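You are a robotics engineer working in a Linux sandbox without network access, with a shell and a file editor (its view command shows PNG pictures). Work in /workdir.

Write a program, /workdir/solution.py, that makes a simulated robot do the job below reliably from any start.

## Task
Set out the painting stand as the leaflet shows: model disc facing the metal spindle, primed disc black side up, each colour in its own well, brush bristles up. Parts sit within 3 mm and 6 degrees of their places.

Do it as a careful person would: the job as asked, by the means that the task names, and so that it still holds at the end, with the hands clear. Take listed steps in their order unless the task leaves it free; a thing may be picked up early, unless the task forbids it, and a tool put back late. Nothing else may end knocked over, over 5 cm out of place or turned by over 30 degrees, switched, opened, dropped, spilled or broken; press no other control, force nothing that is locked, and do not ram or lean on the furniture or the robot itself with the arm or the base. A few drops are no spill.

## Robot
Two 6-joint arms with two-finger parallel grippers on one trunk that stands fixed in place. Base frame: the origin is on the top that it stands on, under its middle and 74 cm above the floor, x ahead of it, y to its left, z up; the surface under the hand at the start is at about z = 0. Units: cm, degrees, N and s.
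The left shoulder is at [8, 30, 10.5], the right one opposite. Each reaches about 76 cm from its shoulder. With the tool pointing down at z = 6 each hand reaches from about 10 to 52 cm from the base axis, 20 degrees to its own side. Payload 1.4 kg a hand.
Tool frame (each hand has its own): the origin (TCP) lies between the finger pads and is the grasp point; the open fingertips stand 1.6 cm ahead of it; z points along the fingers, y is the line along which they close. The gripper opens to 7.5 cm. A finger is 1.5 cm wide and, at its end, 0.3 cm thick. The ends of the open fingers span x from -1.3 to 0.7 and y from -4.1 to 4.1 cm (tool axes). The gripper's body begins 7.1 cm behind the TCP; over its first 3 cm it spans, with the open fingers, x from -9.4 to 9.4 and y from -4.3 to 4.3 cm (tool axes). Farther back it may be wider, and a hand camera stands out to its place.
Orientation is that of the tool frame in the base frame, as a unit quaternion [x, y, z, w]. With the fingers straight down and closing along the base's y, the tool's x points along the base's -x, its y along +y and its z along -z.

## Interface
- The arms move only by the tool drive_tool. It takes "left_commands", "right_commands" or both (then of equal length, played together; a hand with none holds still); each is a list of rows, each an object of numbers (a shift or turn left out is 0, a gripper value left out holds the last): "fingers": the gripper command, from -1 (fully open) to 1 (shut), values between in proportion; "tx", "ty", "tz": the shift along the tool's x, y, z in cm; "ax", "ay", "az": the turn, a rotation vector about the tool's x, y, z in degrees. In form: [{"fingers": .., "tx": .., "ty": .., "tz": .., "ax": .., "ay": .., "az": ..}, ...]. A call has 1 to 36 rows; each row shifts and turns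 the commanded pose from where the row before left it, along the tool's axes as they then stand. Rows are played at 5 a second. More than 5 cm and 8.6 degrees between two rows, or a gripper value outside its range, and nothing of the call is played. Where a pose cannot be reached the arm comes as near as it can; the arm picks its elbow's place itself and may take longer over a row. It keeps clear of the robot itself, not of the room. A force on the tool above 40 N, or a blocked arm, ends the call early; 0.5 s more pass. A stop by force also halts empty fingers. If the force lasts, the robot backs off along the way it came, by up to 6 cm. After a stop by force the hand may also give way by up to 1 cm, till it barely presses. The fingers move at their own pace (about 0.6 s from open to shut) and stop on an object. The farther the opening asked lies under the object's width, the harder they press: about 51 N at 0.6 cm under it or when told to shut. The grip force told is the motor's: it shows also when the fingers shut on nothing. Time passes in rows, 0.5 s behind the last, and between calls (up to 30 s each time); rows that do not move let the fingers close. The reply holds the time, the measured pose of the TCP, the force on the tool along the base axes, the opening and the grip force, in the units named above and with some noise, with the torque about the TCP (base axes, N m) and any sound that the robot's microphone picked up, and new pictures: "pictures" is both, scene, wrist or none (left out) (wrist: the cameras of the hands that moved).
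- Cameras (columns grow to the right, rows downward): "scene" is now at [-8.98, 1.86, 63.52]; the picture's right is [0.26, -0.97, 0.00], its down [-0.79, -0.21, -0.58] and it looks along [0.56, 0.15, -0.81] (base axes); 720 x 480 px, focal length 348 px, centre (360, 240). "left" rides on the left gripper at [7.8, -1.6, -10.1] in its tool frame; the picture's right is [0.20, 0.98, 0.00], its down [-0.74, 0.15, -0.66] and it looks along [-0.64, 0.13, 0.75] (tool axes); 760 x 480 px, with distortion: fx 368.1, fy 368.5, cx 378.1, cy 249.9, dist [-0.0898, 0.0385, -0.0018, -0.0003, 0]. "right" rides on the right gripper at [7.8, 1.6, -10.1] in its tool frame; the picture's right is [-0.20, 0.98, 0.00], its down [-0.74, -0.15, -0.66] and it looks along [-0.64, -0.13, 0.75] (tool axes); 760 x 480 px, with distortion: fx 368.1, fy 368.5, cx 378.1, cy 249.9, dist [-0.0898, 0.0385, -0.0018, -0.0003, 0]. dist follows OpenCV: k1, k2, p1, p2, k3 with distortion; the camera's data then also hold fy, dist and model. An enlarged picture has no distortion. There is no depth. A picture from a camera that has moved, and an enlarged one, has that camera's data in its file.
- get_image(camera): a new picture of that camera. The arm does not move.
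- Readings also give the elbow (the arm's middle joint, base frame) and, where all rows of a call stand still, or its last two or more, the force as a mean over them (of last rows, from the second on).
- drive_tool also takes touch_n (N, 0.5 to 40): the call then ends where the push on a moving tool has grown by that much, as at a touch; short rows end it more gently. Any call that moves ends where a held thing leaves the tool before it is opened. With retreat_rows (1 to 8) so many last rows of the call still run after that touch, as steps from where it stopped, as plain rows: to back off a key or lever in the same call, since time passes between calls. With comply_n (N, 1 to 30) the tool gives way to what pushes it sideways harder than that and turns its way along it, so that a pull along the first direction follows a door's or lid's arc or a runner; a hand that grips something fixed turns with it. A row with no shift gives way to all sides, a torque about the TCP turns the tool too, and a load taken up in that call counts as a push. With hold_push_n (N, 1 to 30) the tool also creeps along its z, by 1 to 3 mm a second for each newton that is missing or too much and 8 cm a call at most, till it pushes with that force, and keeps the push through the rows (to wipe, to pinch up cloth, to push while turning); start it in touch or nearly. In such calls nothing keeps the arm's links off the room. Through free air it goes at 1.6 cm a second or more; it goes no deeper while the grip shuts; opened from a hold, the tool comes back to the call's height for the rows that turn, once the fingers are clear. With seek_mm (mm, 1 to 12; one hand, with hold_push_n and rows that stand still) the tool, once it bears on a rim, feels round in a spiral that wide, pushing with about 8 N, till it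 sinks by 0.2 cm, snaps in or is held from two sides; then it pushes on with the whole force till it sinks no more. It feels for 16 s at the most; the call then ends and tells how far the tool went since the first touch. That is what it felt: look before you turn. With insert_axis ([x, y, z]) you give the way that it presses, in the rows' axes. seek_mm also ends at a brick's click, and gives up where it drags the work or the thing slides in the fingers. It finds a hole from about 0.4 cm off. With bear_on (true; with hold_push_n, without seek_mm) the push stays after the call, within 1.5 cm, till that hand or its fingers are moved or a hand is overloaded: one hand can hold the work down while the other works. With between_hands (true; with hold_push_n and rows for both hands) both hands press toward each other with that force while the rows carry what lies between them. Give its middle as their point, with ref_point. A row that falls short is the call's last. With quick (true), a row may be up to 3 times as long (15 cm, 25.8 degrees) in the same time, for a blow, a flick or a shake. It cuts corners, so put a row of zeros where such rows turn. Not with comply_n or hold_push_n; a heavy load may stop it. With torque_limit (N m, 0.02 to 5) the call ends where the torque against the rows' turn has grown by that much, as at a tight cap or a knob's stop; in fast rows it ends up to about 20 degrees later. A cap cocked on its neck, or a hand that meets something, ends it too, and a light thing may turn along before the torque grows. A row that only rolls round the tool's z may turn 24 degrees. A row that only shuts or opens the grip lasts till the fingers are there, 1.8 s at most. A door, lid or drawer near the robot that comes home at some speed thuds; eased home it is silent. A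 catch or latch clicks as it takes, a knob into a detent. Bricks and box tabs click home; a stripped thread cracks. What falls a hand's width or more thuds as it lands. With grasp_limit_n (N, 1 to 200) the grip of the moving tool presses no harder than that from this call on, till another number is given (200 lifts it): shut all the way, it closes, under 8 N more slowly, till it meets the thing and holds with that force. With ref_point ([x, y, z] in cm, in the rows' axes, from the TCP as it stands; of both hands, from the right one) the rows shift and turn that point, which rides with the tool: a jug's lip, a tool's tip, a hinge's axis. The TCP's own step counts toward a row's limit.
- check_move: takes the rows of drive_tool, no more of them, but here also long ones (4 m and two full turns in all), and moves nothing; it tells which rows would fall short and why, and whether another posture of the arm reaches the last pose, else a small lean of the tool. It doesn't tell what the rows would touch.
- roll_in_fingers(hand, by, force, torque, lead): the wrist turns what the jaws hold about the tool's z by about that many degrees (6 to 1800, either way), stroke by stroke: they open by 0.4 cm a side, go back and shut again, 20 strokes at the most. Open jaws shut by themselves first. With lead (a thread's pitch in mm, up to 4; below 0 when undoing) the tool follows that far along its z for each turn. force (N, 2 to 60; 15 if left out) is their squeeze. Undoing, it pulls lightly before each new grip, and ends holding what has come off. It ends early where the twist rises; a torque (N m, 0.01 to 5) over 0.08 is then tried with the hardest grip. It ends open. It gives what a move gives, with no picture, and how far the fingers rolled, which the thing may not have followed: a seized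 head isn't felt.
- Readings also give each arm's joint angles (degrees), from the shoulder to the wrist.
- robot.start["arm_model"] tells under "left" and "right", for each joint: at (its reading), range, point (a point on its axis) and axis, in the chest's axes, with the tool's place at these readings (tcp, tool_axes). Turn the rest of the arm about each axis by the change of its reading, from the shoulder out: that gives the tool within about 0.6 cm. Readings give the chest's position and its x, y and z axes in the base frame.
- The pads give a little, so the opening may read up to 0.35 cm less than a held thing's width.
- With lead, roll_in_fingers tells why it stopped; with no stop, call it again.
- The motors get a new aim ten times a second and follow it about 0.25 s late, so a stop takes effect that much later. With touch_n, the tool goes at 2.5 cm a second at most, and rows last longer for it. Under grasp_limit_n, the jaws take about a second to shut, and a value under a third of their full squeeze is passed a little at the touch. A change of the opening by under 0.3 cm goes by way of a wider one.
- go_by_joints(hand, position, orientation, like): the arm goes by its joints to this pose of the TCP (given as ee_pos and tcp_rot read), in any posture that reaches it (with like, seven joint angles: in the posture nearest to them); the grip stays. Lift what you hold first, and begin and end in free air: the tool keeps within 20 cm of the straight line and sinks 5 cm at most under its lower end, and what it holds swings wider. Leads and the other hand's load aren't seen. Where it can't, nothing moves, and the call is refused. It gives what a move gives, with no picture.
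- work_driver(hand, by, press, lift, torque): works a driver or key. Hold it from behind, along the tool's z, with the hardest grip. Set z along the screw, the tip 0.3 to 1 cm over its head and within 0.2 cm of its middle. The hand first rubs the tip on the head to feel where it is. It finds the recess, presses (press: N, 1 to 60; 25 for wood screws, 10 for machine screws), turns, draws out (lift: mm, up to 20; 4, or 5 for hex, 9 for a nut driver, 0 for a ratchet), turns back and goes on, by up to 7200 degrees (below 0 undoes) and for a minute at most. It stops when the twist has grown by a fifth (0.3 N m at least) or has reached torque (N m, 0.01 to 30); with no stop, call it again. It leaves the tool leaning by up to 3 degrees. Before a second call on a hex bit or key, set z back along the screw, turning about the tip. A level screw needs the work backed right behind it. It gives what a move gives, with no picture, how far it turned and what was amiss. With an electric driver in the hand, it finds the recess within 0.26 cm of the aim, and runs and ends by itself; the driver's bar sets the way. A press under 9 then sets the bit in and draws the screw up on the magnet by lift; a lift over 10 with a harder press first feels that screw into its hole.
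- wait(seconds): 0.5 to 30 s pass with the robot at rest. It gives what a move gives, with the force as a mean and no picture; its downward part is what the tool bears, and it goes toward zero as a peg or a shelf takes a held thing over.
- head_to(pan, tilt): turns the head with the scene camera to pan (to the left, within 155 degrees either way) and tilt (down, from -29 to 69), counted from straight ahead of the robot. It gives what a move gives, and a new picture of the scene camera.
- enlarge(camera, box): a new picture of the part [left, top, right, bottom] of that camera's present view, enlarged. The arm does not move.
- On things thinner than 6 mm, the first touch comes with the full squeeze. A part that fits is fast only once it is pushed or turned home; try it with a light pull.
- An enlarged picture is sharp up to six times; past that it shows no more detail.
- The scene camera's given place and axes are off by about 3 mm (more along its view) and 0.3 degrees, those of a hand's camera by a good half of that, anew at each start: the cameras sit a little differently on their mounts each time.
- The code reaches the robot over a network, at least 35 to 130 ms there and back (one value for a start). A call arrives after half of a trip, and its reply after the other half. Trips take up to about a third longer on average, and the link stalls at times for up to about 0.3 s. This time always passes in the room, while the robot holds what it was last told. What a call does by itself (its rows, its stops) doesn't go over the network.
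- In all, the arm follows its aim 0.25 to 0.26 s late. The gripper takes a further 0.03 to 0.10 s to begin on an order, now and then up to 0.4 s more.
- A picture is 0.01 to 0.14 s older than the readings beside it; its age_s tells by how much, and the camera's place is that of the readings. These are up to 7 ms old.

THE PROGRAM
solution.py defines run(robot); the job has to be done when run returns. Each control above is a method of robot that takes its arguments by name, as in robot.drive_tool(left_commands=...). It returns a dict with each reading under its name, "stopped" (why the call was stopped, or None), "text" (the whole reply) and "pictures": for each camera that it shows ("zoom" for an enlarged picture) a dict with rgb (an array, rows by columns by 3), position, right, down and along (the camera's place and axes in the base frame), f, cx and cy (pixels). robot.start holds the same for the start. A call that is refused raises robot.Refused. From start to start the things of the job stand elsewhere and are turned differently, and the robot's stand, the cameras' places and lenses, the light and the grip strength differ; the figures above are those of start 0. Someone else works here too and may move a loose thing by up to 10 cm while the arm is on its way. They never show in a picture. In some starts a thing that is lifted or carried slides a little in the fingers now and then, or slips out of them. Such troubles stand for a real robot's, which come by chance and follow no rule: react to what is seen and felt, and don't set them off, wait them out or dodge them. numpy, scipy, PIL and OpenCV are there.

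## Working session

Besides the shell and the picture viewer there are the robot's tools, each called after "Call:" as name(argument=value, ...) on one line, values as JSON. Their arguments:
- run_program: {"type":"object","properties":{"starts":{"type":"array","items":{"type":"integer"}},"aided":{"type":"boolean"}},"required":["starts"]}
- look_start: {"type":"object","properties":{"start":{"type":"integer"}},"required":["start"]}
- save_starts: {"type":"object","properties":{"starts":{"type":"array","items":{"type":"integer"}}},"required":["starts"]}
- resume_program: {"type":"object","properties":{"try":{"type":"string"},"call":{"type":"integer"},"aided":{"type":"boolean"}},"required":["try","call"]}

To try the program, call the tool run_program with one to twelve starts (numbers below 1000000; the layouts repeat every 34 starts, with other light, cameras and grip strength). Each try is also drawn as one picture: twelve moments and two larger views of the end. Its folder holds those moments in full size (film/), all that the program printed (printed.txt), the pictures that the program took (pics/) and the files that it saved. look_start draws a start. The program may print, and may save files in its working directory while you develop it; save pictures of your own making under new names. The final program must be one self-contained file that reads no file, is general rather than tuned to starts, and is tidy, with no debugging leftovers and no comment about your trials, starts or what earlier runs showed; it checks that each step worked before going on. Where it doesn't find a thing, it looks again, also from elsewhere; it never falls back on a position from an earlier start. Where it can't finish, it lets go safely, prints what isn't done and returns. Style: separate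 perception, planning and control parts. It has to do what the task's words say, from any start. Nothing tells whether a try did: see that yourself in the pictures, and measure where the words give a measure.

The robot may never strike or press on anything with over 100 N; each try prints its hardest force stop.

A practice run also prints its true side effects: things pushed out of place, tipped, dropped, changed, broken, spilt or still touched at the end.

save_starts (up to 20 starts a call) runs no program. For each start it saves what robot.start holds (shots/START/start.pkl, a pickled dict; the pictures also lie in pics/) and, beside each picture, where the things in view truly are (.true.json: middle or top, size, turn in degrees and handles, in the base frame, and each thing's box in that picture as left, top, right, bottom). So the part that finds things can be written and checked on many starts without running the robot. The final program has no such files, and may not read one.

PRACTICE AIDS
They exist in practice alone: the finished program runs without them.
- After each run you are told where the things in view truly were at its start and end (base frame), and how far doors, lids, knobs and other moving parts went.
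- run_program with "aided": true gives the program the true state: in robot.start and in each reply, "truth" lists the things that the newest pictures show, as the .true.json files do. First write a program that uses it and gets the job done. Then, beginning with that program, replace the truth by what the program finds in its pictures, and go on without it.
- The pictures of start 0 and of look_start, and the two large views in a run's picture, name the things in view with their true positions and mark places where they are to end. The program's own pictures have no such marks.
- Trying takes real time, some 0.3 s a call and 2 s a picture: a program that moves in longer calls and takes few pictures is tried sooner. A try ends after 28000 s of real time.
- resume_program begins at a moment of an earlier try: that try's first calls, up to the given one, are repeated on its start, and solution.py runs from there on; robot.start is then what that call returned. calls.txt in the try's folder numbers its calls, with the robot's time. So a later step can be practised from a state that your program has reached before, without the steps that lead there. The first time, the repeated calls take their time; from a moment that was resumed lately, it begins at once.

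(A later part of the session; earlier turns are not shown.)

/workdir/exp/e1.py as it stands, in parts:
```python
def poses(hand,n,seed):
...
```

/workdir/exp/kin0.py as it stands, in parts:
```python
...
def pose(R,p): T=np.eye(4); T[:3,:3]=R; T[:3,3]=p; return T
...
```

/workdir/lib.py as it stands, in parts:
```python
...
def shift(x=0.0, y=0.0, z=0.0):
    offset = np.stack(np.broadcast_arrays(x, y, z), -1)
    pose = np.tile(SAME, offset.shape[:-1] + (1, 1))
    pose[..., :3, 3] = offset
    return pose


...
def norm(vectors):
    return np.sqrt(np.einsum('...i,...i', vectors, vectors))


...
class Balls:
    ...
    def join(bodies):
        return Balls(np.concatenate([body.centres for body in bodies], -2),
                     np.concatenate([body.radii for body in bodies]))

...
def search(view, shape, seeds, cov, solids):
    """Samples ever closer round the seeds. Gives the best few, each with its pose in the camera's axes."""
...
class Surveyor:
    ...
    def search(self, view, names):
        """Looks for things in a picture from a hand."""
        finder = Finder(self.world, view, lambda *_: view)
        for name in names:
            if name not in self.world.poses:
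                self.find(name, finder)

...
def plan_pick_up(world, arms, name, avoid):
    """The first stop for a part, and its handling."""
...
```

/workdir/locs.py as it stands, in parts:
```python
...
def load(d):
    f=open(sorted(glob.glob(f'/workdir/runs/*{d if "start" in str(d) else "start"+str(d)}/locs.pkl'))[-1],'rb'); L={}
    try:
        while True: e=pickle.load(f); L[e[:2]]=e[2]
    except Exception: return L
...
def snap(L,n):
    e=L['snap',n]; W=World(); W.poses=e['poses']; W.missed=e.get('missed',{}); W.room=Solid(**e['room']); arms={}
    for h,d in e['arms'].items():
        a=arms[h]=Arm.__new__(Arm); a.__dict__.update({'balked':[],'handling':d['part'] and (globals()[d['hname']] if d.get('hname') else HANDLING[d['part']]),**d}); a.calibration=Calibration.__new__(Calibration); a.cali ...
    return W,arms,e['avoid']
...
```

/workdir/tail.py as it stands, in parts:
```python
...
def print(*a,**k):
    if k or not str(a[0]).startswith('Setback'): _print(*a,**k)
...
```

```bash
cd /workdir && grep -n -i "stir\|wiggle\|def thread" src_v*/h_job.py | head; sed -n '/def thread/,/def touch_down/p' src_v3/h_job.py | head -40; cat src/a_geometry.py | head -40; cat src/c_things.py | sed -n '88,153p'; sed -n '1,/^def blue_strips/p' src/e_survey.py
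```

```text
src_v1/h_job.py:205:    def thread(self, arm, pose):
src_v2/h_job.py:227:    def thread(self, arm, pose):
src_v3/h_job.py:239:    def thread(self, arm, pose):
src_v4/h_job.py:239:    def thread(arm, pose):
src_v5/h_job.py:242:    def thread(arm, pose):
src_v6/h_job.py:245:    def thread(arm, pose):
src_v7/h_job.py:259:    def thread(arm, pose):
    def thread(self, arm, pose):
        """Starts the part into its place. The soft joints tell whether it has gone in or rests on a rim."""
        name, handling = arm.part, arm.handling
        mouth = shift(*AIMS[self.misses[name] % len(AIMS)] + handling.depth * UP) @ pose @ arm.hold
        foot = inv(pose @ arm.hold) @ shift(z=-handling.foot) @ pose
        arm.glide(shift(z=1) @ mouth)
        arm.settle(shift(z=0.35) @ mouth, 0.1, 0.4, foot)
        arm.glide(shift(z=-1.05) @ mouth, 0.3)
        if (arm.tool @ foot - mouth @ foot)[Z, 3] > -0.6:
            self.misses[name] += 1
            raise Setback(f'the {name} met something on its way down')

    def touch_down(self, arm, pose):
"""Sets out the painting stand as its leaflet shows.

Parts of this file: geometry, the robot's model, the things' models, perception, planning,
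control and the job itself. Lengths are in cm and angles in radians. A pose is a 4 x 4 matrix,
and most functions also take stacks of them. A twist is a small shift and turn in a pose's own
axes; every covariance is that of such a twist.
"""
from collections import namedtuple
from contextlib import suppress
from copy import copy
from functools import cached_property
from itertools import permutations, product

import cv2
import numpy as np
from scipy.linalg import block_diag
from scipy.sparse.csgraph import dijkstra
from scipy.spatial.transform import Rotation

# ======================================================================================
# Geometry
# ======================================================================================

DEG = np.pi / 180
X, Y, Z = 0, 1, 2
UP = np.array([0.0, 0.0, 1.0])
SAME = np.eye(4)


def shift(x=0.0, y=0.0, z=0.0):
    offset = np.stack(np.broadcast_arrays(x, y, z), -1)
    pose = np.tile(SAME, offset.shape[:-1] + (1, 1))
    pose[..., :3, 3] = offset
    return pose


def turn(axis, angle):
    i, j = (axis + 1) % 3, (axis + 2) % 3
    pose = np.tile(SAME, np.shape(angle) + (1, 1))
    pose[..., i, i] = pose[..., j, j] = np.cos(angle)
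        return points[shows], ways[shows]


# The stand: origin under its middle, x toward the wells, y toward the slot.
STAND_TOP, WELL_FLOOR, PLATE_TOP, PIN_TOP = 2.77, 1.37, 8.49, 9.85
SPINDLE, SLOT, BRUSH_HOLE = (-7.8, -2.8), (-8.4, 7.4), (0.4, 4.5)
WELLS = {'white': (5.8, 6.4), 'blue': (12.4, 6.4), 'green': (5.8, 0.0), 'violet': (12.4, 0.0),
         'red': (5.8, -6.4), 'yellow': (12.4, -6.4)}
SPINDLE_SOLIDS = [block(*SPINDLE, STAND_TOP, 4.2, 2.25), block(*SPINDLE, 4.2, 7.8, 1.1),
                  block(*SPINDLE, 7.8, PLATE_TOP, 2.7), block(*SPINDLE, PLATE_TOP, PIN_TOP, 0.7)]
STAND = Shape(
    slab(0, 0, 0.17, STAND_TOP, 16, 9.8, 1.5, 0.6)
    + [well(x, y, 2.09, 2.66, WELL_FLOOR) for x, y in WELLS.values()] + [well(*BRUSH_HOLE, 0.48, 2.68, 0)]
    + [line((SLOT[X] - 4.2, y, 2.72), (SLOT[X] + 4.2, y, 2.72), 0.5) for y in (SLOT[Y] - 0.16, SLOT[Y] + 0.16)]
    + [line((x, SLOT[Y] - 0.08, 2.72), (x, SLOT[Y] + 0.08, 2.72), 1) for x in (SLOT[X] - 4.48, SLOT[X] + 4.48)]
    + [lathe([(0, 7.79), (2.7, 7.79), (2.7, PLATE_TOP), (0, PLATE_TOP)], 0.4, SPINDLE, creases=[2], bare=[1])],
    [block(0, 0, 0, STAND_TOP, 16, 9.8)] + SPINDLE_SOLIDS, own_cover=SPINDLE_SOLIDS)

# The board with the brush's block, the discs' holder, and the leaflet (origin at its lower edge).
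BOARD_TOP, BLOCK = 0.9, (-3.6, 7.8)
BLOCK_SOLID = block(*BLOCK, BOARD_TOP, 3.5, 2, 2)
BOARD = Shape(slab(0, 0, 0, BOARD_TOP, 10.5, 10.5, 1, 0.8) + slab(*BLOCK, BOARD_TOP, 3.5, 2, 2, 0.6, 0.4),
              [block(0, 0, 0, BOARD_TOP, 10.5, 10.5), BLOCK_SOLID], own_cover=[BLOCK_SOLID])
HOLDER_SLOTS = (-3.5, 3.5)
HOLDER = Shape(slab(0, 0, 0, 3.2, 6.5, 7, 0.8, 0.5), [block(0, 0, 0, 3.2, 6.5, 7)],
               own_cover=[Solid(shift(0, y, 7) @ turn(X, 90 * DEG), (6, 6, 0.4), True) for y in HOLDER_SLOTS])
SHEET = turn(X, 62 * DEG)
LEAFLET = Shape(
    [line(*carry(SHEET, np.array([(*a, 0), (*b, 0)])), 1.2)
     for x0, y0, x1, y1 in ((-21, 0.1, 21, 30.3), (4.5, 1.3, 15.7, 8.2), (-20.1, 9.7, 20.1, 18.5))
     for a, b in (((x0, y0), (x1, y0)), ((x0, y1), (x1, y1)), ((x0, y0), (x0, y1)), ((x1, y0), (x1, y1)))],
    [Solid(SHEET @ shift(0, 15, -0.3), (21, 15, 0.4)), block(0, 13, 0, 12, 19, 6.5), block(0, 9.6, 0, 1, 21, 9.6)])
TOP_VIEW_PANEL = SHEET @ shift(10.1, 4.75)

# The parts: origin in the middle, z toward a jar's lid, a disc's painted face or the bristles.
JAR_RADIUS, JAR_HALF = 2.0, 2.3
JAR = Shape(
    [lathe([(0, -2.3), (1.78, -2.3), (1.975, -1.93), (1.975, 1.1), (1.99, 2.05), (1.925, 2.31), (0, 2.31)],
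           0.22, creases=[1, 3, 5], bare=[4])],
    [block(0, 0, -JAR_HALF, JAR_HALF, JAR_RADIUS)],
    Balls(np.vstack([ring(1.3, z, 1)[0][::2] for z in (-1.6, 0, 1.6)]), 0.8))
LABELLED_JAR = Shape(
    JAR.sources + [lathe([(1.975, z - 0.01), (1.975, z), (1.975, z + 0.01)], 0.33, creases=[1]) for z in (-1.31, 0.53)],
    JAR.solids, JAR.balls)
DISC_RADIUS = 6.0
DISC = Shape([lathe([(0, -0.03), (5.975, -0.03), (5.975, 0.03), (0, 0.03)], 0.25)],
             [block(0, 0, -0.07, 0.07, DISC_RADIUS)],
             Balls(np.vstack([ring(5.7, 0, 1.3)[0], ring(3, 0, 2)[0]]), 0.3))
BRUSH_HALF, HANDLE = 8.75, shift(z=-2.4)
BRUSH = Shape(
    [lathe([(0, -8.75), (0.3, -8.75), (0.42, -8.45), (0.425, 2.3), (0.37, 3.85), (0.38, 5.2)], 0.2, creases=[4])]
    + [line((x, 0, 6.3), (x, 0, 8.7), 0.3) for x in (-0.54, 0.54)] + [line((-0.4, 0, 8.75), (0.4, 0, 8.75), 0.2)],
    [block(0, 0, -BRUSH_HALF, BRUSH_HALF, 0.45)], Balls.row((0, 0, -8.3), (0, 0, 8.3), 0.5, 18))

# The parts in the leaflet's order, each with its shape and its place on the stand.
MODEL_DISC, PRIMED_DISC = 'model disc', 'primed disc'
PARTS = {MODEL_DISC: (DISC, shift(*SLOT, 6.9) @ turn(X, 90 * DEG)),
         PRIMED_DISC: (DISC, shift(*SPINDLE, PLATE_TOP + 0.06)),
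         **{colour: (JAR if colour == 'white' else LABELLED_JAR, shift(x, y, WELL_FLOOR + JAR_HALF))
            for colour, (x, y) in WELLS.items()},
         'brush': (BRUSH, shift(*BRUSH_HOLE, 0.6 + BRUSH_HALF))}
FLOORS = ('stand', 'board', 'holder')
SHAPES = {'stand': STAND, 'board': BOARD, 'leaflet': LEAFLET, 'holder': HOLDER,
          **{name: shape for name, (shape, _) in PARTS.items()}}


# ======================================================================================
# Perception: finding the things
# ======================================================================================

# Hue, its tolerance, and the ranges of saturation and brightness, the table counting as grey 0.7.
TINTS = {'stand': (22, 14, (0.25, 0.7), (0.1, 0.58)), 'board': (35, 12, (0.23, 0.58), (0.55, 2)),
         'blue': (206, 18, (0.45, 1), (0.2, 2)), 'green': (142, 25, (0.33, 1), (0.15, 2)),
         'violet': (270, 25, (0.33, 1), (0.15, 2)), 'red': (354, 14, (0.48, 1), (0.3, 2)),
         'yellow': (47, 12, (0.58, 1), (0.45, 2)), 'holder': (34, 12, (0.23, 0.6), (0.3, 2))}
TINTS['leaflet'] = TINTS['stand']
STRAY = 42  # What lies farther than this to the side of the large things belongs to another job.
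LEAST_SHOWN = 0.3  # Of less of its outline, a thing is not known for sure.
EDGE_ON = 0.3  # A disc that faces the eye less than this would fit any straight line.
CELL = 0.8
TABLE_GRID = shift(np.arange(-12, 73, CELL)[:, None], np.arange(-82, 75, CELL))[..., :3, 3]
TABLE_MIDDLE = TABLE_GRID[(np.abs(TABLE_GRID - (24, 0, 0)) < (25, 34, 1)).all(-1)][::3]
ON_TABLE = spread((1.5, 1.5, 0.03), (0.05, 0.05, 6))
LYING_BRUSH = spread((0.2, 0.02, 0.4), (0.1, 1.5, 0))
# The play that a part has in its seat.
PLAY = {**dict.fromkeys(PARTS, spread((0.08, 0.08, 0.04), 0.7)),
        MODEL_DISC: spread_at(spread((0.3, 0.03, 0.06), (3, 0.5, 0)), shift(y=DISC_RADIUS)),
        'brush': spread_at(spread(0.05, (3, 3, 0.5)), shift(z=BRUSH_HALF - 1))}
END_OVER_END, QUARTER_SPIN = turn(X, np.pi), turn(Z, np.pi / 2)


def attitudes(*tilts_and_counts):
    return np.concatenate([turn(Z, np.arange(count) * 2 * np.pi / count) @ turn(X, tilt * DEG)
                           for tilt, count in tilts_and_counts])


def tinted(hsv, name):
    hue, tolerance, saturation, brightness = TINTS[name]
    h, s, v = np.moveaxis(hsv, -1, 0)
    return ((np.abs((h - hue + 180) % 360 - 180) < tolerance)
            & (s >= saturation[0]) & (s <= saturation[1]) & (v > brightness[0]) & (v < brightness[1]))


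def white_spots(hsv):
    """How far the cells of a map stand out as pale spots, rather than as strips or areas."""
    pale = hsv[..., 2] * (1 - hsv[..., 1])
    strips = [cv2.line(np.zeros((13, 13), np.uint8), (6 - x, 6 - y), (6 + x, 6 + y), 1)
              for x, y in np.rint(ring(6, 0, 1.55)[0][:12, :2]).astype(int).tolist()]
    around = np.max([cv2.morphologyEx(pale, cv2.MORPH_OPEN, strip) for strip in strips], 0)
    return (hsv[..., 1] < 0.2) * np.clip((pale - np.maximum(around, 0.55)) / 0.15, 0, 1)


def blue_strips(view):
```

```bash
cd /workdir && export OMP_NUM_THREADS=1 && cat > a41.py <<'E'
from locs import *
for run in ('024_start214','025_start219'):
    L=load(run); k=sorted(x[1] for x in L if x[0]=='snap')[-4]; W,arms,_=snap(L,k)
    hi=W.room.pose[:3,3]+W.room.half; print(run,'fence',hi.round(1),'board',W.poses['board'][:2,3].round(1))
    for a in arms.values(): a.part=None
    out=[]
    for back in (7,5,4,3,2,1):
        W.poses['yellow']=shift(hi[0]-back,W.poses['board'][1,3],2.3); out.append((back,round(float(plan_pick_up(W,arms,'yellow',[])[0].cost),1)))
    print(out)
# wall line from a scene picture
import json
c=json.load(open('runs/026_start241/pics/167_scene.json'))
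def ray(u,v,z):
    d=np.array(c['along'])+(u-c['cx'])/c['f']*np.array(c['right'])+(v-c['cy'])/c['f']*np.array(c['down']); p=np.array(c['position']); return (p+d*(z-p[2])/d[2]).round(1)
print('jar',ray((1211-942)/.62,(372-298)/.62,4))
cv2.imwrite('v/m.png',cv2.resize(cv2.imread('runs/026_start241/pics/167_scene.png')[60:180,380:560],None,fx=3,fy=3))
for u,v in ((420,112),(480,98)): print(ray(u,v,0))
E
python3 a41.py; cat > a42.py <<'E'
import glob,re,numpy as np
out=[]
for f in sorted(glob.glob('runs/0*/log.txt')):
    if f[5:8] in('008','009','015','020','021'): continue
    first={}; held=set()
    for l in open(f):
        m=re.search(r'find -> (\w+) \[(.*?)\]',l)
        if m and m[1] not in held:
            p=np.array(m[2].split(),float); q=first.setdefault(m[1],p)
            if np.linalg.norm(p-q)>1.5: out.append(f'{m[1]} {q[:2].round()}>{(p-q)[:2].round(1)}'); first[m[1]]=p
        m=re.search(r'pick_up (\w+)',l)
        if m: cur=m[1]
        if 'grip -> width' in l: held.add(cur)
print(' | '.join(' '.join(o.split()) for o in out))
E
python3 a42.py
```

```text
024_start214 fence [70.2 64.8 75. ] board [ 32.9 -16.4]
[(7, 3.7), (5, 4.5), (4, 4.6), (3, 5.5), (2, 6.2), (1, inf)]
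025_start219 fence [61.6 65.  75. ] board [ 27.8 -21.4]
[(7, 3.9), (5, 4.4), (4, 4.8), (3, 5.5), (2, 6.3), (1, inf)]
jar [ 65.5 -36.1   4. ]
[ 74.6 -35.5   0. ]
[ 77.9 -55.7  -0. ]
green [14. -3.]>[-2.2 5.7] | stand [28. -2.]>[0.8 2. ] | stand [28. 0.]>[-0.3 1.6] | leaflet [48. 15.]>[ 2.3 -1.2] | holder [30. 39.]>[13. -4.3] | blue [ 47. -30.]>[-8.7 -0.7] | white [ 33. -50.]>[ 6.2 -1. ] | stand [27. -2.]>[ 6.3 -2.5] | stand [33. 17.]>[-5.8 2.7] | blue [50. -7.]>[-1.4 -6.2] | blue [ 25. -18.]>[6.3 6.3] | stand [ 32. -16.]>[5.6 0.1] | white [ 10. -11.]>[-1.6 5. ] | white [ 35. -26.]>[-5.1 6.2] | white [ 52. -22.]>[-5.7 -3.3] | white [ 16. -62.]>[ 0.7 -1.7] | yellow [ 2. -9.]>[ 6.9 -1.8] | red [18. 4.]>[-0.6 6.8] | white [ 16. -65.]>[ 1.5 -7. ] | stand [32. 16.]>[-2.9 0.9] | white [11. -5.]>[ 2.2 50.7] | white [14. 46.]>[26.4 4. ] | blue [ 13. -13.]>[ 2.3 -1. ] | violet [ 14. -21.]>[-0.2 -6.4] | white [ 54. -36.]>[-5.1 -7.9] | holder [30. 38.]>[ 1.9 -0.1] | stand [ 27. -12.]>[ 2.2 -8. ] | white [11. -5.]>[-6.1 -7. ] | blue [ 7. -15.]>[7. 6.6] | stand [26. 10.]>[ 1.6 -2.5] | stand [ 32. -16.]>[-7. 1.4]
```

```bash
cd /workdir && cat > a43.py <<'E'
import glob,re,numpy as np
Q={};N=[]
for f in sorted(glob.glob('runs/0*/log.txt')):
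    if f[5:8] not in('014','019','022','024','025') or '022_start204' in f: continue
    prev=''
    for l in open(f):
        m=re.search(r'^ *(\d+) .*find -> (\w+) (disc )?(None)?',l)
        if m:
            q=re.search(r'q (\S+) sh (\S+)',prev)
            if m[4]: N.append(f"{f[5:8]}/{f[14:-8]}:{m[1]}:{m[2]}")
            elif q and m[2] in('stand','leaflet','board','holder','model','primed','brush'): Q.setdefault(m[2],[]).append((float(q[1]),float(q[2]),f[14:-8]))
        prev=l
for k,v in Q.items(): print(k,len(v),sorted(v)[:5],'least shown',sorted(x[1] for x in v)[:3])
print(len(N),' '.join(N))
E
python3 a43.py
```

```text
stand 163 [(0.75, 0.67, '213'), (0.78, 0.65, '185'), (0.79, 0.61, '220'), (0.8, 0.59, '205'), (0.8, 0.67, '212')] least shown [0.53, 0.56, 0.56]
board 96 [(0.81, 1.0, '212'), (0.82, 1.0, '114'), (0.82, 1.0, '212'), (0.83, 1.0, '205'), (0.83, 1.0, '216')] least shown [0.4, 0.82, 0.83]
leaflet 92 [(0.63, 0.93, '208'), (0.64, 0.85, '206'), (0.64, 0.88, '206'), (0.64, 1.0, '222'), (0.65, 0.89, '204')] least shown [0.73, 0.73, 0.78]
holder 78 [(0.87, 1.0, '189'), (0.88, 1.0, '209'), (0.89, 1.0, '130'), (0.9, 1.0, '192'), (0.91, 1.0, '162')] least shown [1.0, 1.0, 1.0]
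model 228 [(0.84, 0.75, '195'), (0.85, 0.75, '195'), (0.85, 0.75, '195'), (0.87, 0.75, '220'), (0.88, 0.75, '195')] least shown [0.72, 0.73, 0.73]
primed 134 [(0.96, 1.0, '134'), (0.97, 1.0, '105'), (0.97, 1.0, '200'), (0.97, 1.0, '228'), (0.97, 1.0, '236')] least shown [0.72, 0.73, 0.73]
brush 239 [(0.82, 0.84, '207'), (0.83, 0.84, '207'), (0.83, 0.85, '207'), (0.87, 0.84, '118'), (0.87, 0.85, '134')] least shown [0.82, 0.82, 0.82]
52 014/122:18:white 014/122:19:green 014/122:20:red 014/122:30:white 014/122:30:green 014/122:30:red 014/122:35:green 014/122:35:red 014/122:35:green 014/122:37:green 014/122:37:red 014/122:37:green 014/122:140:white 014/122:149:white 019/188:238:stand 019/188:242:stand 019/190:18:white 019/190:19:green 019/190:20:red 019/190:29:white 019/190:29:green 019/190:29:red 019/190:37:white 019/190:37:green 019/190:37:red 019/190:44:white 019/190:44:green 019/190:52:white 019/190:52:green 019/190:52:red 019/190:58:white 019/190:58:green 019/190:162:white 019/190:169:white 025/224:18:white 025/224:19:green 025/224:20:red 025/224:30:white 025/224:30:green 025/224:30:red 025/224:39:white 025/224:39:green 025/224:40:red 025/224:48:white 025/224:48:green 025/224:57:white 025/224:57:green 025/224:57:red 025/224:64:white 025/224:64:green 025/224:177:white 025/224:186:white
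```

```bash
cd /workdir && ls && cmp solution.py solution_026.py && wc solution.py && ls src && cat ed.py && cat build.py
```

```text
a10.py
a11.py
a12.py
a13.py
a14.py
a15.py
a16.py
a17.py
a18.py
a19.py
a20.py
a21.py
a22.py
a23.py
a24.py
a25.py
a26.py
a27.py
a28.py
a29.py
a30.py
a31.py
a32.py
a33.py
a34.py
a35.py
a36.py
a37.py
a38.py
a39.py
a40.py
a41.py
a42.py
a43.py
a9.py
build.py
cals.pkl
dev.py
drop.py
drops.pkl
e1.py
ed.py
ends.py
ev.py
exp
exp_tail.py
fin.py
ins.py
lib.py
locs.py
m1.py
mont.py
pics
probe.py
probe2.py
runs
shots
sm.py
solution.py
solution_016.py
solution_026.py
src
src_v1
src_v2
src_v3
src_v4
src_v5
src_v6
src_v7
start0
t1.py
t2.py
t3.py
t4.py
t5.py
t6.py
t7.py
t8.py
tab.py
tail.py
v
  2018  12266 104015 solution.py
a_geometry.py
b_robot.py
c_things.py
d_fitting.py
e_survey.py
f_planning.py
g_control.py
h_job.py
def ed(f,*pairs):
    import glob; f=glob.glob(f'/workdir/src/{f}_*.py')[0] if len(f)==1 else f; s=open(f).read()
    for a,b in zip(pairs[::2],pairs[1::2]):
        if '<...>' in a:
            p,q=a.split('<...>'); i=s.index(p); j=s.index(q,i+len(p)); s=s[:i]+b+s[j:]
        else:
            assert a in s,a; s=s.replace(a,b)
    open(f,'w').write(s)
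"""build.py [tail.py ...] -> solution.py (src parts + optional dev tails); also writes lib.py (parts only)."""
import glob,sys
src='\n\n'.join(open(f).read() for f in sorted(glob.glob('/workdir/src/*.py')))
open('/workdir/lib.py','w').write(src)
if sys.argv[1:]!=['lib']: open('/workdir/solution.py','w').write(src+''.join('\n\n'+open(f).read() for f in sys.argv[1:]))
```

```bash
cd /workdir && sed -n 1,520p solution.py
```

```text
"""Sets out the painting stand as its leaflet shows.

Parts of this file: geometry, the robot's model, the things' models, perception, planning,
control and the job itself. Lengths are in cm and angles in radians. A pose is a 4 x 4 matrix,
and most functions also take stacks of them. A twist is a small shift and turn in a pose's own
axes; every covariance is that of such a twist.
"""
from collections import namedtuple
from contextlib import suppress
from copy import copy
from functools import cached_property
from itertools import permutations, product

import cv2
import numpy as np
from scipy.linalg import block_diag
from scipy.sparse.csgraph import dijkstra
from scipy.spatial.transform import Rotation

# ======================================================================================
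# Geometry
# ======================================================================================

DEG = np.pi / 180
X, Y, Z = 0, 1, 2
UP = np.array([0.0, 0.0, 1.0])
SAME = np.eye(4)


def shift(x=0.0, y=0.0, z=0.0):
    offset = np.stack(np.broadcast_arrays(x, y, z), -1)
    pose = np.tile(SAME, offset.shape[:-1] + (1, 1))
    pose[..., :3, 3] = offset
    return pose


def turn(axis, angle):
    i, j = (axis + 1) % 3, (axis + 2) % 3
    pose = np.tile(SAME, np.shape(angle) + (1, 1))
    pose[..., i, i] = pose[..., j, j] = np.cos(angle)
    pose[..., j, i] = np.sin(angle)
    pose[..., i, j] = -pose[..., j, i]
    return pose


def twist(vector):
    pose = shift(vector[..., 0], vector[..., 1], vector[..., 2])
    turns = Rotation.from_rotvec(vector[..., 3:].reshape(-1, 3)).as_matrix()
    pose[..., :3, :3] = turns.reshape(vector.shape[:-1] + (3, 3))
    return pose


def inv(pose):
    result = pose.copy()
    result[..., :3, :3] = np.swapaxes(pose[..., :3, :3], -1, -2)
    result[..., :3, 3:] = -result[..., :3, :3] @ pose[..., :3, 3:]
    return result


def between(start, end):
    """The twist that takes one pose to the other."""
    step = inv(start) @ end
    turns = Rotation.from_matrix(step[..., :3, :3].reshape(-1, 3, 3)).as_rotvec()
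    return np.concatenate([step[..., :3, 3], turns.reshape(step.shape[:-2] + (3,))], -1)


def apart(start, end):
    """Distance and angle between two poses."""
    step = between(start, end)
    return norm(step[..., :3]), norm(step[..., 3:])


def close(start, end, cm, degrees):
    distance, angle = apart(start, end)
    return (distance < cm) & (angle < degrees * DEG)


def carry(pose, points):
    return points @ np.swapaxes(pose[..., :3, :3], -1, -2) + pose[..., None, :3, 3]


def norm(vectors):
    return np.sqrt(np.einsum('...i,...i', vectors, vectors))


def unit(vectors):
    return vectors / np.maximum(norm(vectors), 1e-9)[..., None]


def along(origin, axis):
    """A pose whose z is the axis and whose y is level."""
    z = unit(np.asarray(axis, float))
    y = unit(np.cross(UP, z) + [0, 1e-7, 0])
    pose = shift(*origin)
    pose[:3, :3] = np.c_[np.cross(y, z), y, z]
    return pose


def spread(cm, degrees):
    """A covariance from standard deviations: one for all three axes, or one for each."""
    return np.diag(np.r_[np.ones(3) * cm, np.ones(3) * degrees * DEG] ** 2)


def spread_at(cov, offset):
    """The covariance of a pose that rides at an offset on a pose with the given covariance."""
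    back = inv(offset)
    adjoint = block_diag(back[:3, :3], back[:3, :3])
    adjoint[:3, 3:] = np.cross(back[:3, 3], back[:3, :3].T).T
    return adjoint @ cov @ adjoint.T


class Solid:
    """A box, or a cylinder about z, given by its middle's pose and its half sizes."""

    def __init__(self, pose, half, is_round=False):
        self.pose, self.half, self.is_round = pose, np.array(half, float), is_round

    def at(self, pose):
        return Solid(pose @ self.pose, self.half, self.is_round)

    def local(self, points):
        return (points - self.pose[:3, 3]) @ self.pose[:3, :3]

    def distance(self, points):
        p = np.abs(self.local(points))
        if self.is_round:
            gaps = [np.hypot(p[..., 0], p[..., 1]) - self.half[0], p[..., 2] - self.half[2]]
        else:
            gaps = [p[..., i] - self.half[i] for i in range(3)]
        outside = np.sqrt(sum(np.maximum(gap, 0) ** 2 for gap in gaps))
        return outside + np.minimum(np.maximum.reduce(gaps), 0)

    def hides(self, eye, points, margin):
        start, half = self.local(eye), self.half + margin
        way = self.local(points) - start + 1e-9
        middle, reach = -start / way, np.abs(half / way)
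        if self.is_round:
            square = (way[:, :2] ** 2).sum(1)
            nearest = -(way[:, :2] @ start[:2]) / square
            room = nearest ** 2 - (start[:2] @ start[:2] - half[0] ** 2) / square
            middle[:, :2] = nearest[:, None]
            reach[:, :2] = np.sqrt(np.maximum(room, 0))[:, None]
        return np.maximum((middle - reach).max(1), 0) < np.minimum((middle + reach).min(1), 1)


class Balls:
    """A body made of spheres."""

    def __init__(self, centres, radii):
        self.centres = np.asarray(centres, float)
        self.radii = np.ones(self.centres.shape[-2]) * radii

    @staticmethod
    def row(start, end, radius, count):
        return Balls(np.linspace(start, end, count), radius)

    @staticmethod
    def join(bodies):
        return Balls(np.concatenate([body.centres for body in bodies], -2),
                     np.concatenate([body.radii for body in bodies]))

    def at(self, pose):
        return Balls(carry(pose, self.centres), self.radii)

    def distance(self, points):
        squares = ((points ** 2).sum(-1)[..., None] + (self.centres ** 2).sum(-1)[..., None, :]
                   - 2 * points @ np.swapaxes(self.centres, -1, -2))
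        return (np.sqrt(np.maximum(squares, 0)) - self.radii).min(-1)

    def gap(self, body):
        return (body.distance(self.centres) - self.radii).min(-1)

    def hides(self, eye, points, margin):
        centres, length = self.centres - eye, norm(points - eye)[:, None]
        ahead = unit(points - eye) @ centres.T
        nearest = np.clip(ahead, 3.0, length)
        squares = (centres ** 2).sum(1) - 2 * nearest * ahead + nearest ** 2
        return (squares < (self.radii + margin) ** 2).any(1)


def block(x, y, bottom, top, half_x, half_y=None):
    """An upright box, or without half_y an upright cylinder."""
    half = (half_x, half_y or half_x, (top - bottom) / 2)
    return Solid(shift(x, y, (top + bottom) / 2), half, half_y is None)


# ======================================================================================
# The robot's model
# ======================================================================================

SIDES = {'left': 1, 'right': -1}
UPPER_ARM, FOREARM, FOREARM_BEND, WRIST = 26.4, 25.224, 13.76 * DEG, 7.41
SHOULDER_AHEAD = 2.0
WRIST_TO_TOOL = shift(4.4, 0, 16.62)
FULL_OPENING = 7.5
JOINT_LOW = np.array([-142, -70, 20, -85, -85, -115]) * DEG
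JOINT_HIGH = np.array([142, 112, 168, 86.5, 85, 115]) * DEG
JOINT_STIFFNESS = np.array([8000, 8000, 8000, 1000, 1000, 1000])
JOINT_TRAIL = np.array([0.13, 0.26, 0.21, 0.15, 0.15, 0.13]) * DEG

# Cuts through a finger: tool z, its ends along tool x, and its thickness.
FINGER_CUTS = [(1.38, -0.6, 0.5, 0.42), (0.75, -1.2, 0.5, 0.58), (0.0, -2.0, 0.5, 0.78),
               (-0.8, -2.8, 0.55, 1.0), (-1.7, -3.7, 0.6, 1.3), (-2.8, -4.9, 0.7, 1.8),
               (-4.2, -6.4, 0.8, 2.3), (-6.0, -9.6, 1.0, 2.8)]
HAND_BODY = Balls.join(
    [Balls.row((-8.6, y, -7.9), (0.0, y, -7.9), 1.25, 5) for y in (-3.1, 0, 3.1)]
    + [Balls.row((-4.4, 0, -10.8), (-4.4, 0, -17.2), 3.3, 4), Balls([(-8, 0, -9.8)], 2.2)])
WRIST_BODY = Balls([(0, 0, 0), (-3.5, 0, 3), (-5, 0, WRIST), (-7.6, 0, WRIST)], [4.2, 3.4, 4, 4])
FOREARM_BODY = Balls.join([Balls([(0, 0, 0)], 5.8), Balls.row((-6, -2.3, 3.5), (-6, 2.3, 3.5), 3.3, 2),
                           Balls.row((-4.5, 0, 5), (-0.8, 0, 22), 3.7, 6)])
UPPER_BODY = Balls.row((0, 0, 0), (0, 0, 22), [4.65, 4.1, 3.4, 3.4, 3.9, 4.6], 6)
UPPER_BODY_EXCESS = 0.5  # The spheres stand out from the true link by at least this much.
FOOT_GUARDS = Balls([(6.3, y, 2.8) for y in (-36.8, -23.2, 23.2, 36.8)], 4.6)  # The robot keeps its hands out of these.
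ROBOT_FIXED = ([block(0, 0, 0, 9, 5.4), Solid(along((-8.5, 0, 35), (-0.29, 0, 1)), (3, 3, 32), True)]
               + [block(6, y, 0, 1.0, 3.6, 10.1) for y in (30, -30)]
               + [block(6, y, 0, 9, 3.7) for y in (30, -30)])


def arm_base(hand):
    return shift(6, 30 * SIDES[hand], 10.5)


def links(hand, joints):
    """Poses of the upper arm, the forearm, the wrist and the tool."""
    q = np.moveaxis(joints, -1, 0)
    upper = arm_base(hand) @ turn(Z, q[0]) @ shift(SHOULDER_AHEAD) @ turn(Y, q[1])
    fore = upper @ shift(z=UPPER_ARM) @ turn(Y, q[2] - FOREARM_BEND)
    wrist = fore @ shift(z=FOREARM) @ turn(Y, q[3] + FOREARM_BEND)
    return upper, fore, wrist, wrist @ shift(z=WRIST) @ turn(X, q[4]) @ turn(Z, q[5]) @ WRIST_TO_TOOL


def tool_pose(hand, joints):
    return links(hand, joints)[3]


def joints_for(hand, tool):
    """Inverse kinematics. Beyond the arm's reach the elbow comes out straight, so past its limit."""
    wrist = inv(arm_base(hand)) @ tool @ inv(WRIST_TO_TOOL)
    x, y, z = np.moveaxis(wrist[..., :3, 3], -1, 0)
    swing = np.arctan2(y, x)
    axes = turn(Z, -swing) @ wrist
    pitch = np.arctan2(axes[..., 0, 2], axes[..., 2, 2]) % (2 * np.pi)
    ahead, high = np.hypot(x, y) - SHOULDER_AHEAD - WRIST * np.sin(pitch), z - WRIST * np.cos(pitch)
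    cosine = (ahead ** 2 + high ** 2 - UPPER_ARM ** 2 - FOREARM ** 2) / (2 * UPPER_ARM * FOREARM)
    bend = np.arccos(np.clip(cosine, -1, 1))
    shoulder = np.arctan2(ahead, high) - np.arctan2(FOREARM * np.sin(bend), UPPER_ARM + FOREARM * np.cos(bend))
    elbow = bend + FOREARM_BEND
    return np.stack([swing, shoulder, elbow, pitch - shoulder - elbow,
                     -np.arcsin(np.clip(axes[..., 1, 2], -1, 1)),
                     np.arctan2(axes[..., 1, 0], axes[..., 1, 1])], -1)


def sag(hand, joints, weight):
    """How far the soft joints give under a weight in the hand, for a stack of postures."""
    heights = tool_pose(hand, joints[:, None] + 1e-5 * np.eye(7)[:, 1:])[..., Z, 3]
    return weight * (heights[:, :1] - heights[:, 1:]) / 1e-5 / JOINT_STIFFNESS


def joint_room(joints):
    """How far each joint is from the nearer end of its range."""
    return np.minimum(joints - JOINT_LOW, JOINT_HIGH - joints)


def steerable(joints):
    """Whether the tool's pose fixes the posture: the wrist is well out from the first axis and not bent back."""
    shoulder, elbow, pitch = np.moveaxis(np.cumsum(joints[..., 1:4], -1), -1, 0)
    out = SHOULDER_AHEAD + UPPER_ARM * np.sin(shoulder) + FOREARM * np.sin(elbow - FOREARM_BEND) + WRIST * np.sin(pitch)
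    return (out > 9) & (pitch > 20 * DEG) & (pitch < 260 * DEG)


def palm_body(hand):
    camera = (8.4, -1.7 * SIDES[hand], -11.0)
    return Balls.join([HAND_BODY, Balls([camera], 1.85), Balls.row((0, 0, -12), (6, camera[1], -11.4), 0.8, 4)])


def hand_body(hand, opening):
    """Gripper, camera and fingers in the tool's axes."""
    bodies = [palm_body(hand)]
    for z, low, high, thick in FINGER_CUTS:
        r = thick / 2
        for y in (opening / 2 + r, -opening / 2 - r):
            bodies.append(Balls.row((low + r, y, z), (high - r, y, z), r, 3 if z > 0 else 4))
    return Balls.join(bodies)


def arm_body(frames):
    return Balls.join([body.at(frame) for body, frame in zip((UPPER_BODY, FOREARM_BODY, WRIST_BODY), frames)])


class Calibration:
    """Where an arm truly is for its readings, learnt from where its camera finds itself.

    The unknowns are the joints' offsets, their sag under the arm's weight, the pose of the
    arm's base and the seat of the camera."""

    SIZES = np.r_[np.array([1.5, 0.8, 0.8, 3, 3, 3]) * DEG, np.array([0.01, 0.4, 0.4, 0.4, 0.3, 0.1]) * DEG,
                  1.5, 1.2, 0.7, np.array([0.5, 1, 0.5]) * DEG, np.full(3, 0.15), np.full(3, 0.2 * DEG)]
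    PLAY = spread(0.07, 0.13)

    def __init__(self, hand, mount):
        self.hand, self.given_mount = hand, mount
        self.values, self.sightings = np.zeros(len(self.SIZES)), []
        # However large the single errors are, with the hand over the table they nearly cancel at the fingertips.
        tips = self.links(np.array([[0, 15, 90, 70, 0, 0]]) * DEG, self.nudged())[3][:, :3, 3]
        slopes = (tips[1:] - tips[0]) / 1e-5
        self.prior_weight = np.diag(self.SIZES ** -2) + slopes @ slopes.T / 0.8 ** 2
        self.cov = np.linalg.inv(self.prior_weight)

    def nudged(self):
        return self.values + 1e-5 * np.eye(len(self.values) + 1)[:, 1:]

    def bend(self, joints, values):
        upper, fore, wrist, tool = links(self.hand, joints)
        fall = np.cross(tool[..., :3, 2], -UP)
        loads = [np.zeros(joints.shape[:-1]), -(upper[..., 2, 0] + fore[..., 2, 0]) / 2, -fore[..., 2, 0],
                 (fall * wrist[..., :3, 1]).sum(-1), (fall * wrist[..., :3, 0]).sum(-1), -tool[..., 2, 1]]
        return values[..., :6] + values[..., 6:12] * np.stack(loads, -1)

    def base_error(self, values):
        return arm_base(self.hand) @ twist(values[..., 12:18]) @ inv(arm_base(self.hand))

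    def links(self, joints, values=None):
        values = self.values if values is None else values
        base = self.base_error(values)
        return [base @ frame for frame in links(self.hand, joints + self.bend(joints, values))]

    def joints_for(self, tool):
        joints = joints_for(self.hand, inv(self.base_error(self.values)) @ tool)
        return joints - self.bend(joints, self.values)

    @property
    def mount(self):
        return self.given_mount @ twist(self.values[18:])

    def camera_slopes(self, joints):
        """The camera's poses for a stack of postures, and their slopes along the unknowns."""
        trials = self.nudged()
        poses = self.links(joints[:, None], trials)[3] @ self.given_mount @ twist(trials[:, 18:])
        return poses[:, 0], np.swapaxes(between(poses[:, :1], poses[:, 1:]), 1, 2) / 1e-5

    def camera(self, joints):
        """The camera's pose and its covariance."""
        (pose,), (slopes,) = self.camera_slopes(joints[None])
        return pose, slopes @ self.cov @ slopes.T + spread_at(self.PLAY, self.given_mount)

    def learn(self, joints, camera, cov):
        self.sightings.append((joints, camera, np.linalg.inv(cov + spread_at(self.PLAY, self.given_mount))))
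        joints, cameras, weights = (np.array(column) for column in zip(*self.sightings))
        for step in range(4):
            poses, slopes = self.camera_slopes(joints)
            errors = between(poses, cameras)
            misfit = np.einsum('ni,nij,nj->n', errors, weights, errors) * (step > 0)
            pull = np.swapaxes(slopes, 1, 2) @ weights / (1 + misfit / 20)[:, None, None]
            self.cov = np.linalg.inv((pull @ slopes).sum(0) + self.prior_weight)
            downhill = np.einsum('nij,nj->i', pull, errors) - self.prior_weight @ self.values
            self.values = self.values + self.cov @ downhill


# ======================================================================================
# The things' models
# ======================================================================================
# An edge source is a function of the eye's place that gives points on visible edges, and the
# edges' directions there.


def lathe(profile, step, centre=(0, 0), creases=(), bare=()):
    """Outline of a body of revolution. The profile lists (radius, z) with the body on its left;
    rings named in creases show wherever they face the eye, and those in bare never do."""
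    profile, centre = np.array(profile, float), np.r_[centre, 0]
    slopes = unit(np.diff(profile, axis=0))
    normals = np.c_[slopes[:, 1], -slopes[:, 0]]

    def edges(eye):
        eye = eye - centre
        far, bearing = max(np.hypot(eye[0], eye[1]), 1e-6), np.arctan2(eye[1], eye[0])
        found = [np.zeros((0, 6))]
        for i, (radius, z) in enumerate(profile[:-1]):
            if i > 0 and i not in bare:
                points, ways = ring(radius, z, step)
                sight = np.c_[points[:, :2] @ eye[:2] / radius - radius, eye[2] - points[:, 2]]
                before, after = sight @ normals[i - 1] > 0, sight @ normals[i] > 0
                found.append(np.c_[points, ways][before | after if i in creases else before != after])
            count = int(norm(profile[i + 1] - profile[i]) / step)
            cosine = (radius - normals[i, 1] * (eye[2] - z) / (normals[i, 0] + 1e-9)) / far
            if count and normals[i, 0] > 0 and abs(cosine) < 1:
                line = np.linspace(profile[i], profile[i + 1], 2 * count + 1)[1::2]
                for angle in (bearing - np.arccos(cosine), bearing + np.arccos(cosine)):
                    plane = np.array([[np.cos(angle), np.sin(angle), 0], UP])
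                    found.append(np.c_[line @ plane, np.tile(slopes[i] @ plane, (count, 1))])
        found = np.concatenate(found)
        return found[:, :3] + centre, found[:, 3:]
    return edges


def ring(radius, z, step):
    angles = np.linspace(0, 2 * np.pi, max(12, int(2 * np.pi * radius / step)), endpoint=False)
    c, s = np.cos(angles), np.sin(angles)
    return np.c_[radius * c, radius * s, np.full(len(c), z)], np.c_[-s, c, 0 * c]


def line(start, end, step, facing=None):
    start, end = np.array(start, float), np.array(end, float)
    points = np.linspace(start, end, 2 * max(2, int(norm(end - start) / step)) + 1)[1::2]
    ways = np.tile(unit(end - start), (len(points), 1))

    def edges(eye):
        count = len(points) if facing is None or unit(eye - start) @ facing > 0.1 else 0
        return points[:count], ways[:count]
    return edges


def slab(x, y, bottom, top, half_x, half_y, corner, step):
    """The straight edges of a block with rounded corners."""
    sources = []
    for out, half_out, half_on in (((1, 0, 0), half_x, half_y), ((0, 1, 0), half_y, half_x)):
        for out in (np.array(out), -np.array(out)):
            on = np.cross(UP, out) * (half_on - corner)
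            for z, facing in ((top, None), (bottom, out)):
                middle = np.array([x, y, z]) + out * half_out
                sources.append(line(middle - on, middle + on, step, facing))
    return sources


def well(x, y, radius, rim, floor):
    """A round pit: its rim and what shows of its floor's edge."""
    points, ways = ring(radius, 0, 0.42)

    def edges(eye):
        sight = eye - (points + (x, y, floor))
        shows = norm((points + sight * (rim - floor) / sight[:, 2:])[:, :2]) < radius - 0.3
        return (np.vstack([points + (x, y, rim), points[shows] + (x, y, floor)]), np.vstack([ways, ways[shows]]))
    return edges


class Shape:
    """A kind of thing: its edges, the solids that fill it, and spheres for when it is carried."""

    def __init__(self, sources, solids, balls=None, own_cover=()):
        self.sources, self.solids, self.balls, self.own_cover = sources, solids, balls, own_cover

    def edges(self, eye):
        points, ways = (np.concatenate(column) for column in zip(*(source(eye) for source in self.sources)))
        shows = np.ones(len(points), bool)
        for solid in self.own_cover:
            shows &= ~solid.hides(eye, points, 0.15) | (solid.distance(points) < 0.2)
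        return points[shows], ways[shows]


# The stand: origin under its middle, x toward the wells, y toward the slot.
STAND_TOP, WELL_FLOOR, PLATE_TOP, PIN_TOP = 2.77, 1.37, 8.49, 9.85
SPINDLE, SLOT, BRUSH_HOLE = (-7.8, -2.8), (-8.4, 7.4), (0.4, 4.5)
WELLS = {'white': (5.8, 6.4), 'blue': (12.4, 6.4), 'green': (5.8, 0.0), 'violet': (12.4, 0.0),
         'red': (5.8, -6.4), 'yellow': (12.4, -6.4)}
SPINDLE_SOLIDS = [block(*SPINDLE, STAND_TOP, 4.2, 2.25), block(*SPINDLE, 4.2, 7.8, 1.1),
                  block(*SPINDLE, 7.8, PLATE_TOP, 2.7), block(*SPINDLE, PLATE_TOP, PIN_TOP, 0.7)]
STAND = Shape(
    slab(0, 0, 0.17, STAND_TOP, 16, 9.8, 1.5, 0.6)
    + [well(x, y, 2.09, 2.66, WELL_FLOOR) for x, y in WELLS.values()] + [well(*BRUSH_HOLE, 0.48, 2.68, 0)]
    + [line((SLOT[X] - 4.2, y, 2.72), (SLOT[X] + 4.2, y, 2.72), 0.5) for y in (SLOT[Y] - 0.16, SLOT[Y] + 0.16)]
    + [line((x, SLOT[Y] - 0.08, 2.72), (x, SLOT[Y] + 0.08, 2.72), 1) for x in (SLOT[X] - 4.48, SLOT[X] + 4.48)]
    + [lathe([(0, 7.79), (2.7, 7.79), (2.7, PLATE_TOP), (0, PLATE_TOP)], 0.4, SPINDLE, creases=[2], bare=[1])],
    [block(0, 0, 0, STAND_TOP, 16, 9.8)] + SPINDLE_SOLIDS, own_cover=SPINDLE_SOLIDS)

# The board with the brush's block, the discs' holder, and the leaflet (origin at its lower edge).
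BOARD_TOP, BLOCK = 0.9, (-3.6, 7.8)
BLOCK_SOLID = block(*BLOCK, BOARD_TOP, 3.5, 2, 2)
BOARD = Shape(slab(0, 0, 0, BOARD_TOP, 10.5, 10.5, 1, 0.8) + slab(*BLOCK, BOARD_TOP, 3.5, 2, 2, 0.6, 0.4),
              [block(0, 0, 0, BOARD_TOP, 10.5, 10.5), BLOCK_SOLID], own_cover=[BLOCK_SOLID])
HOLDER_SLOTS = (-3.5, 3.5)
HOLDER = Shape(slab(0, 0, 0, 3.2, 6.5, 7, 0.8, 0.5), [block(0, 0, 0, 3.2, 6.5, 7)],
               own_cover=[Solid(shift(0, y, 7) @ turn(X, 90 * DEG), (6, 6, 0.4), True) for y in HOLDER_SLOTS])
SHEET = turn(X, 62 * DEG)
LEAFLET = Shape(
    [line(*carry(SHEET, np.array([(*a, 0), (*b, 0)])), 1.2)
     for x0, y0, x1, y1 in ((-21, 0.1, 21, 30.3), (4.5, 1.3, 15.7, 8.2), (-20.1, 9.7, 20.1, 18.5))
     for a, b in (((x0, y0), (x1, y0)), ((x0, y1), (x1, y1)), ((x0, y0), (x0, y1)), ((x1, y0), (x1, y1)))],
    [Solid(SHEET @ shift(0, 15, -0.3), (21, 15, 0.4)), block(0, 13, 0, 12, 19, 6.5), block(0, 9.6, 0, 1, 21, 9.6)])
TOP_VIEW_PANEL = SHEET @ shift(10.1, 4.75)

# The parts: origin in the middle, z toward a jar's lid, a disc's painted face or the bristles.
JAR_RADIUS, JAR_HALF = 2.0, 2.3
JAR = Shape(
    [lathe([(0, -2.3), (1.78, -2.3), (1.975, -1.93), (1.975, 1.1), (1.99, 2.05), (1.925, 2.31), (0, 2.31)],
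           0.22, creases=[1, 3, 5], bare=[4])],
    [block(0, 0, -JAR_HALF, JAR_HALF, JAR_RADIUS)],
    Balls(np.vstack([ring(1.3, z, 1)[0][::2] for z in (-1.6, 0, 1.6)]), 0.8))
LABELLED_JAR = Shape(
    JAR.sources + [lathe([(1.975, z - 0.01), (1.975, z), (1.975, z + 0.01)], 0.33, creases=[1]) for z in (-1.31, 0.53)],
    JAR.solids, JAR.balls)
DISC_RADIUS = 6.0
DISC = Shape([lathe([(0, -0.03), (5.975, -0.03), (5.975, 0.03), (0, 0.03)], 0.25)],
             [block(0, 0, -0.07, 0.07, DISC_RADIUS)],
             Balls(np.vstack([ring(5.7, 0, 1.3)[0], ring(3, 0, 2)[0]]), 0.3))
BRUSH_HALF, HANDLE = 8.75, shift(z=-2.4)
BRUSH = Shape(
    [lathe([(0, -8.75), (0.3, -8.75), (0.42, -8.45), (0.425, 2.3), (0.37, 3.85), (0.38, 5.2)], 0.2, creases=[4])]
    + [line((x, 0, 6.3), (x, 0, 8.7), 0.3) for x in (-0.54, 0.54)] + [line((-0.4, 0, 8.75), (0.4, 0, 8.75), 0.2)],
    [block(0, 0, -BRUSH_HALF, BRUSH_HALF, 0.45)], Balls.row((0, 0, -8.3), (0, 0, 8.3), 0.5, 18))

# The parts in the leaflet's order, each with its shape and its place on the stand.
MODEL_DISC, PRIMED_DISC = 'model disc', 'primed disc'
PARTS = {MODEL_DISC: (DISC, shift(*SLOT, 6.9) @ turn(X, 90 * DEG)),
         PRIMED_DISC: (DISC, shift(*SPINDLE, PLATE_TOP + 0.06)),
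         **{colour: (JAR if colour == 'white' else LABELLED_JAR, shift(x, y, WELL_FLOOR + JAR_HALF))
            for colour, (x, y) in WELLS.items()},
         'brush': (BRUSH, shift(*BRUSH_HOLE, 0.6 + BRUSH_HALF))}
FLOORS = ('stand', 'board', 'holder')
SHAPES = {'stand': STAND, 'board': BOARD, 'leaflet': LEAFLET, 'holder': HOLDER,
          **{name: shape for name, (shape, _) in PARTS.items()}}


class World:
    """The poses of the things that are not in a hand: of those found, and the last ones of those missed.
    Refuted poses are those at which a hand has looked in vain."""

    def __init__(self):
        self.poses, self.missed, self.refuted, self.room = {}, {}, [], None

    def miss(self, names):
        self.missed.update({name: self.poses.pop(name) for name in names if name in self.poses})
```

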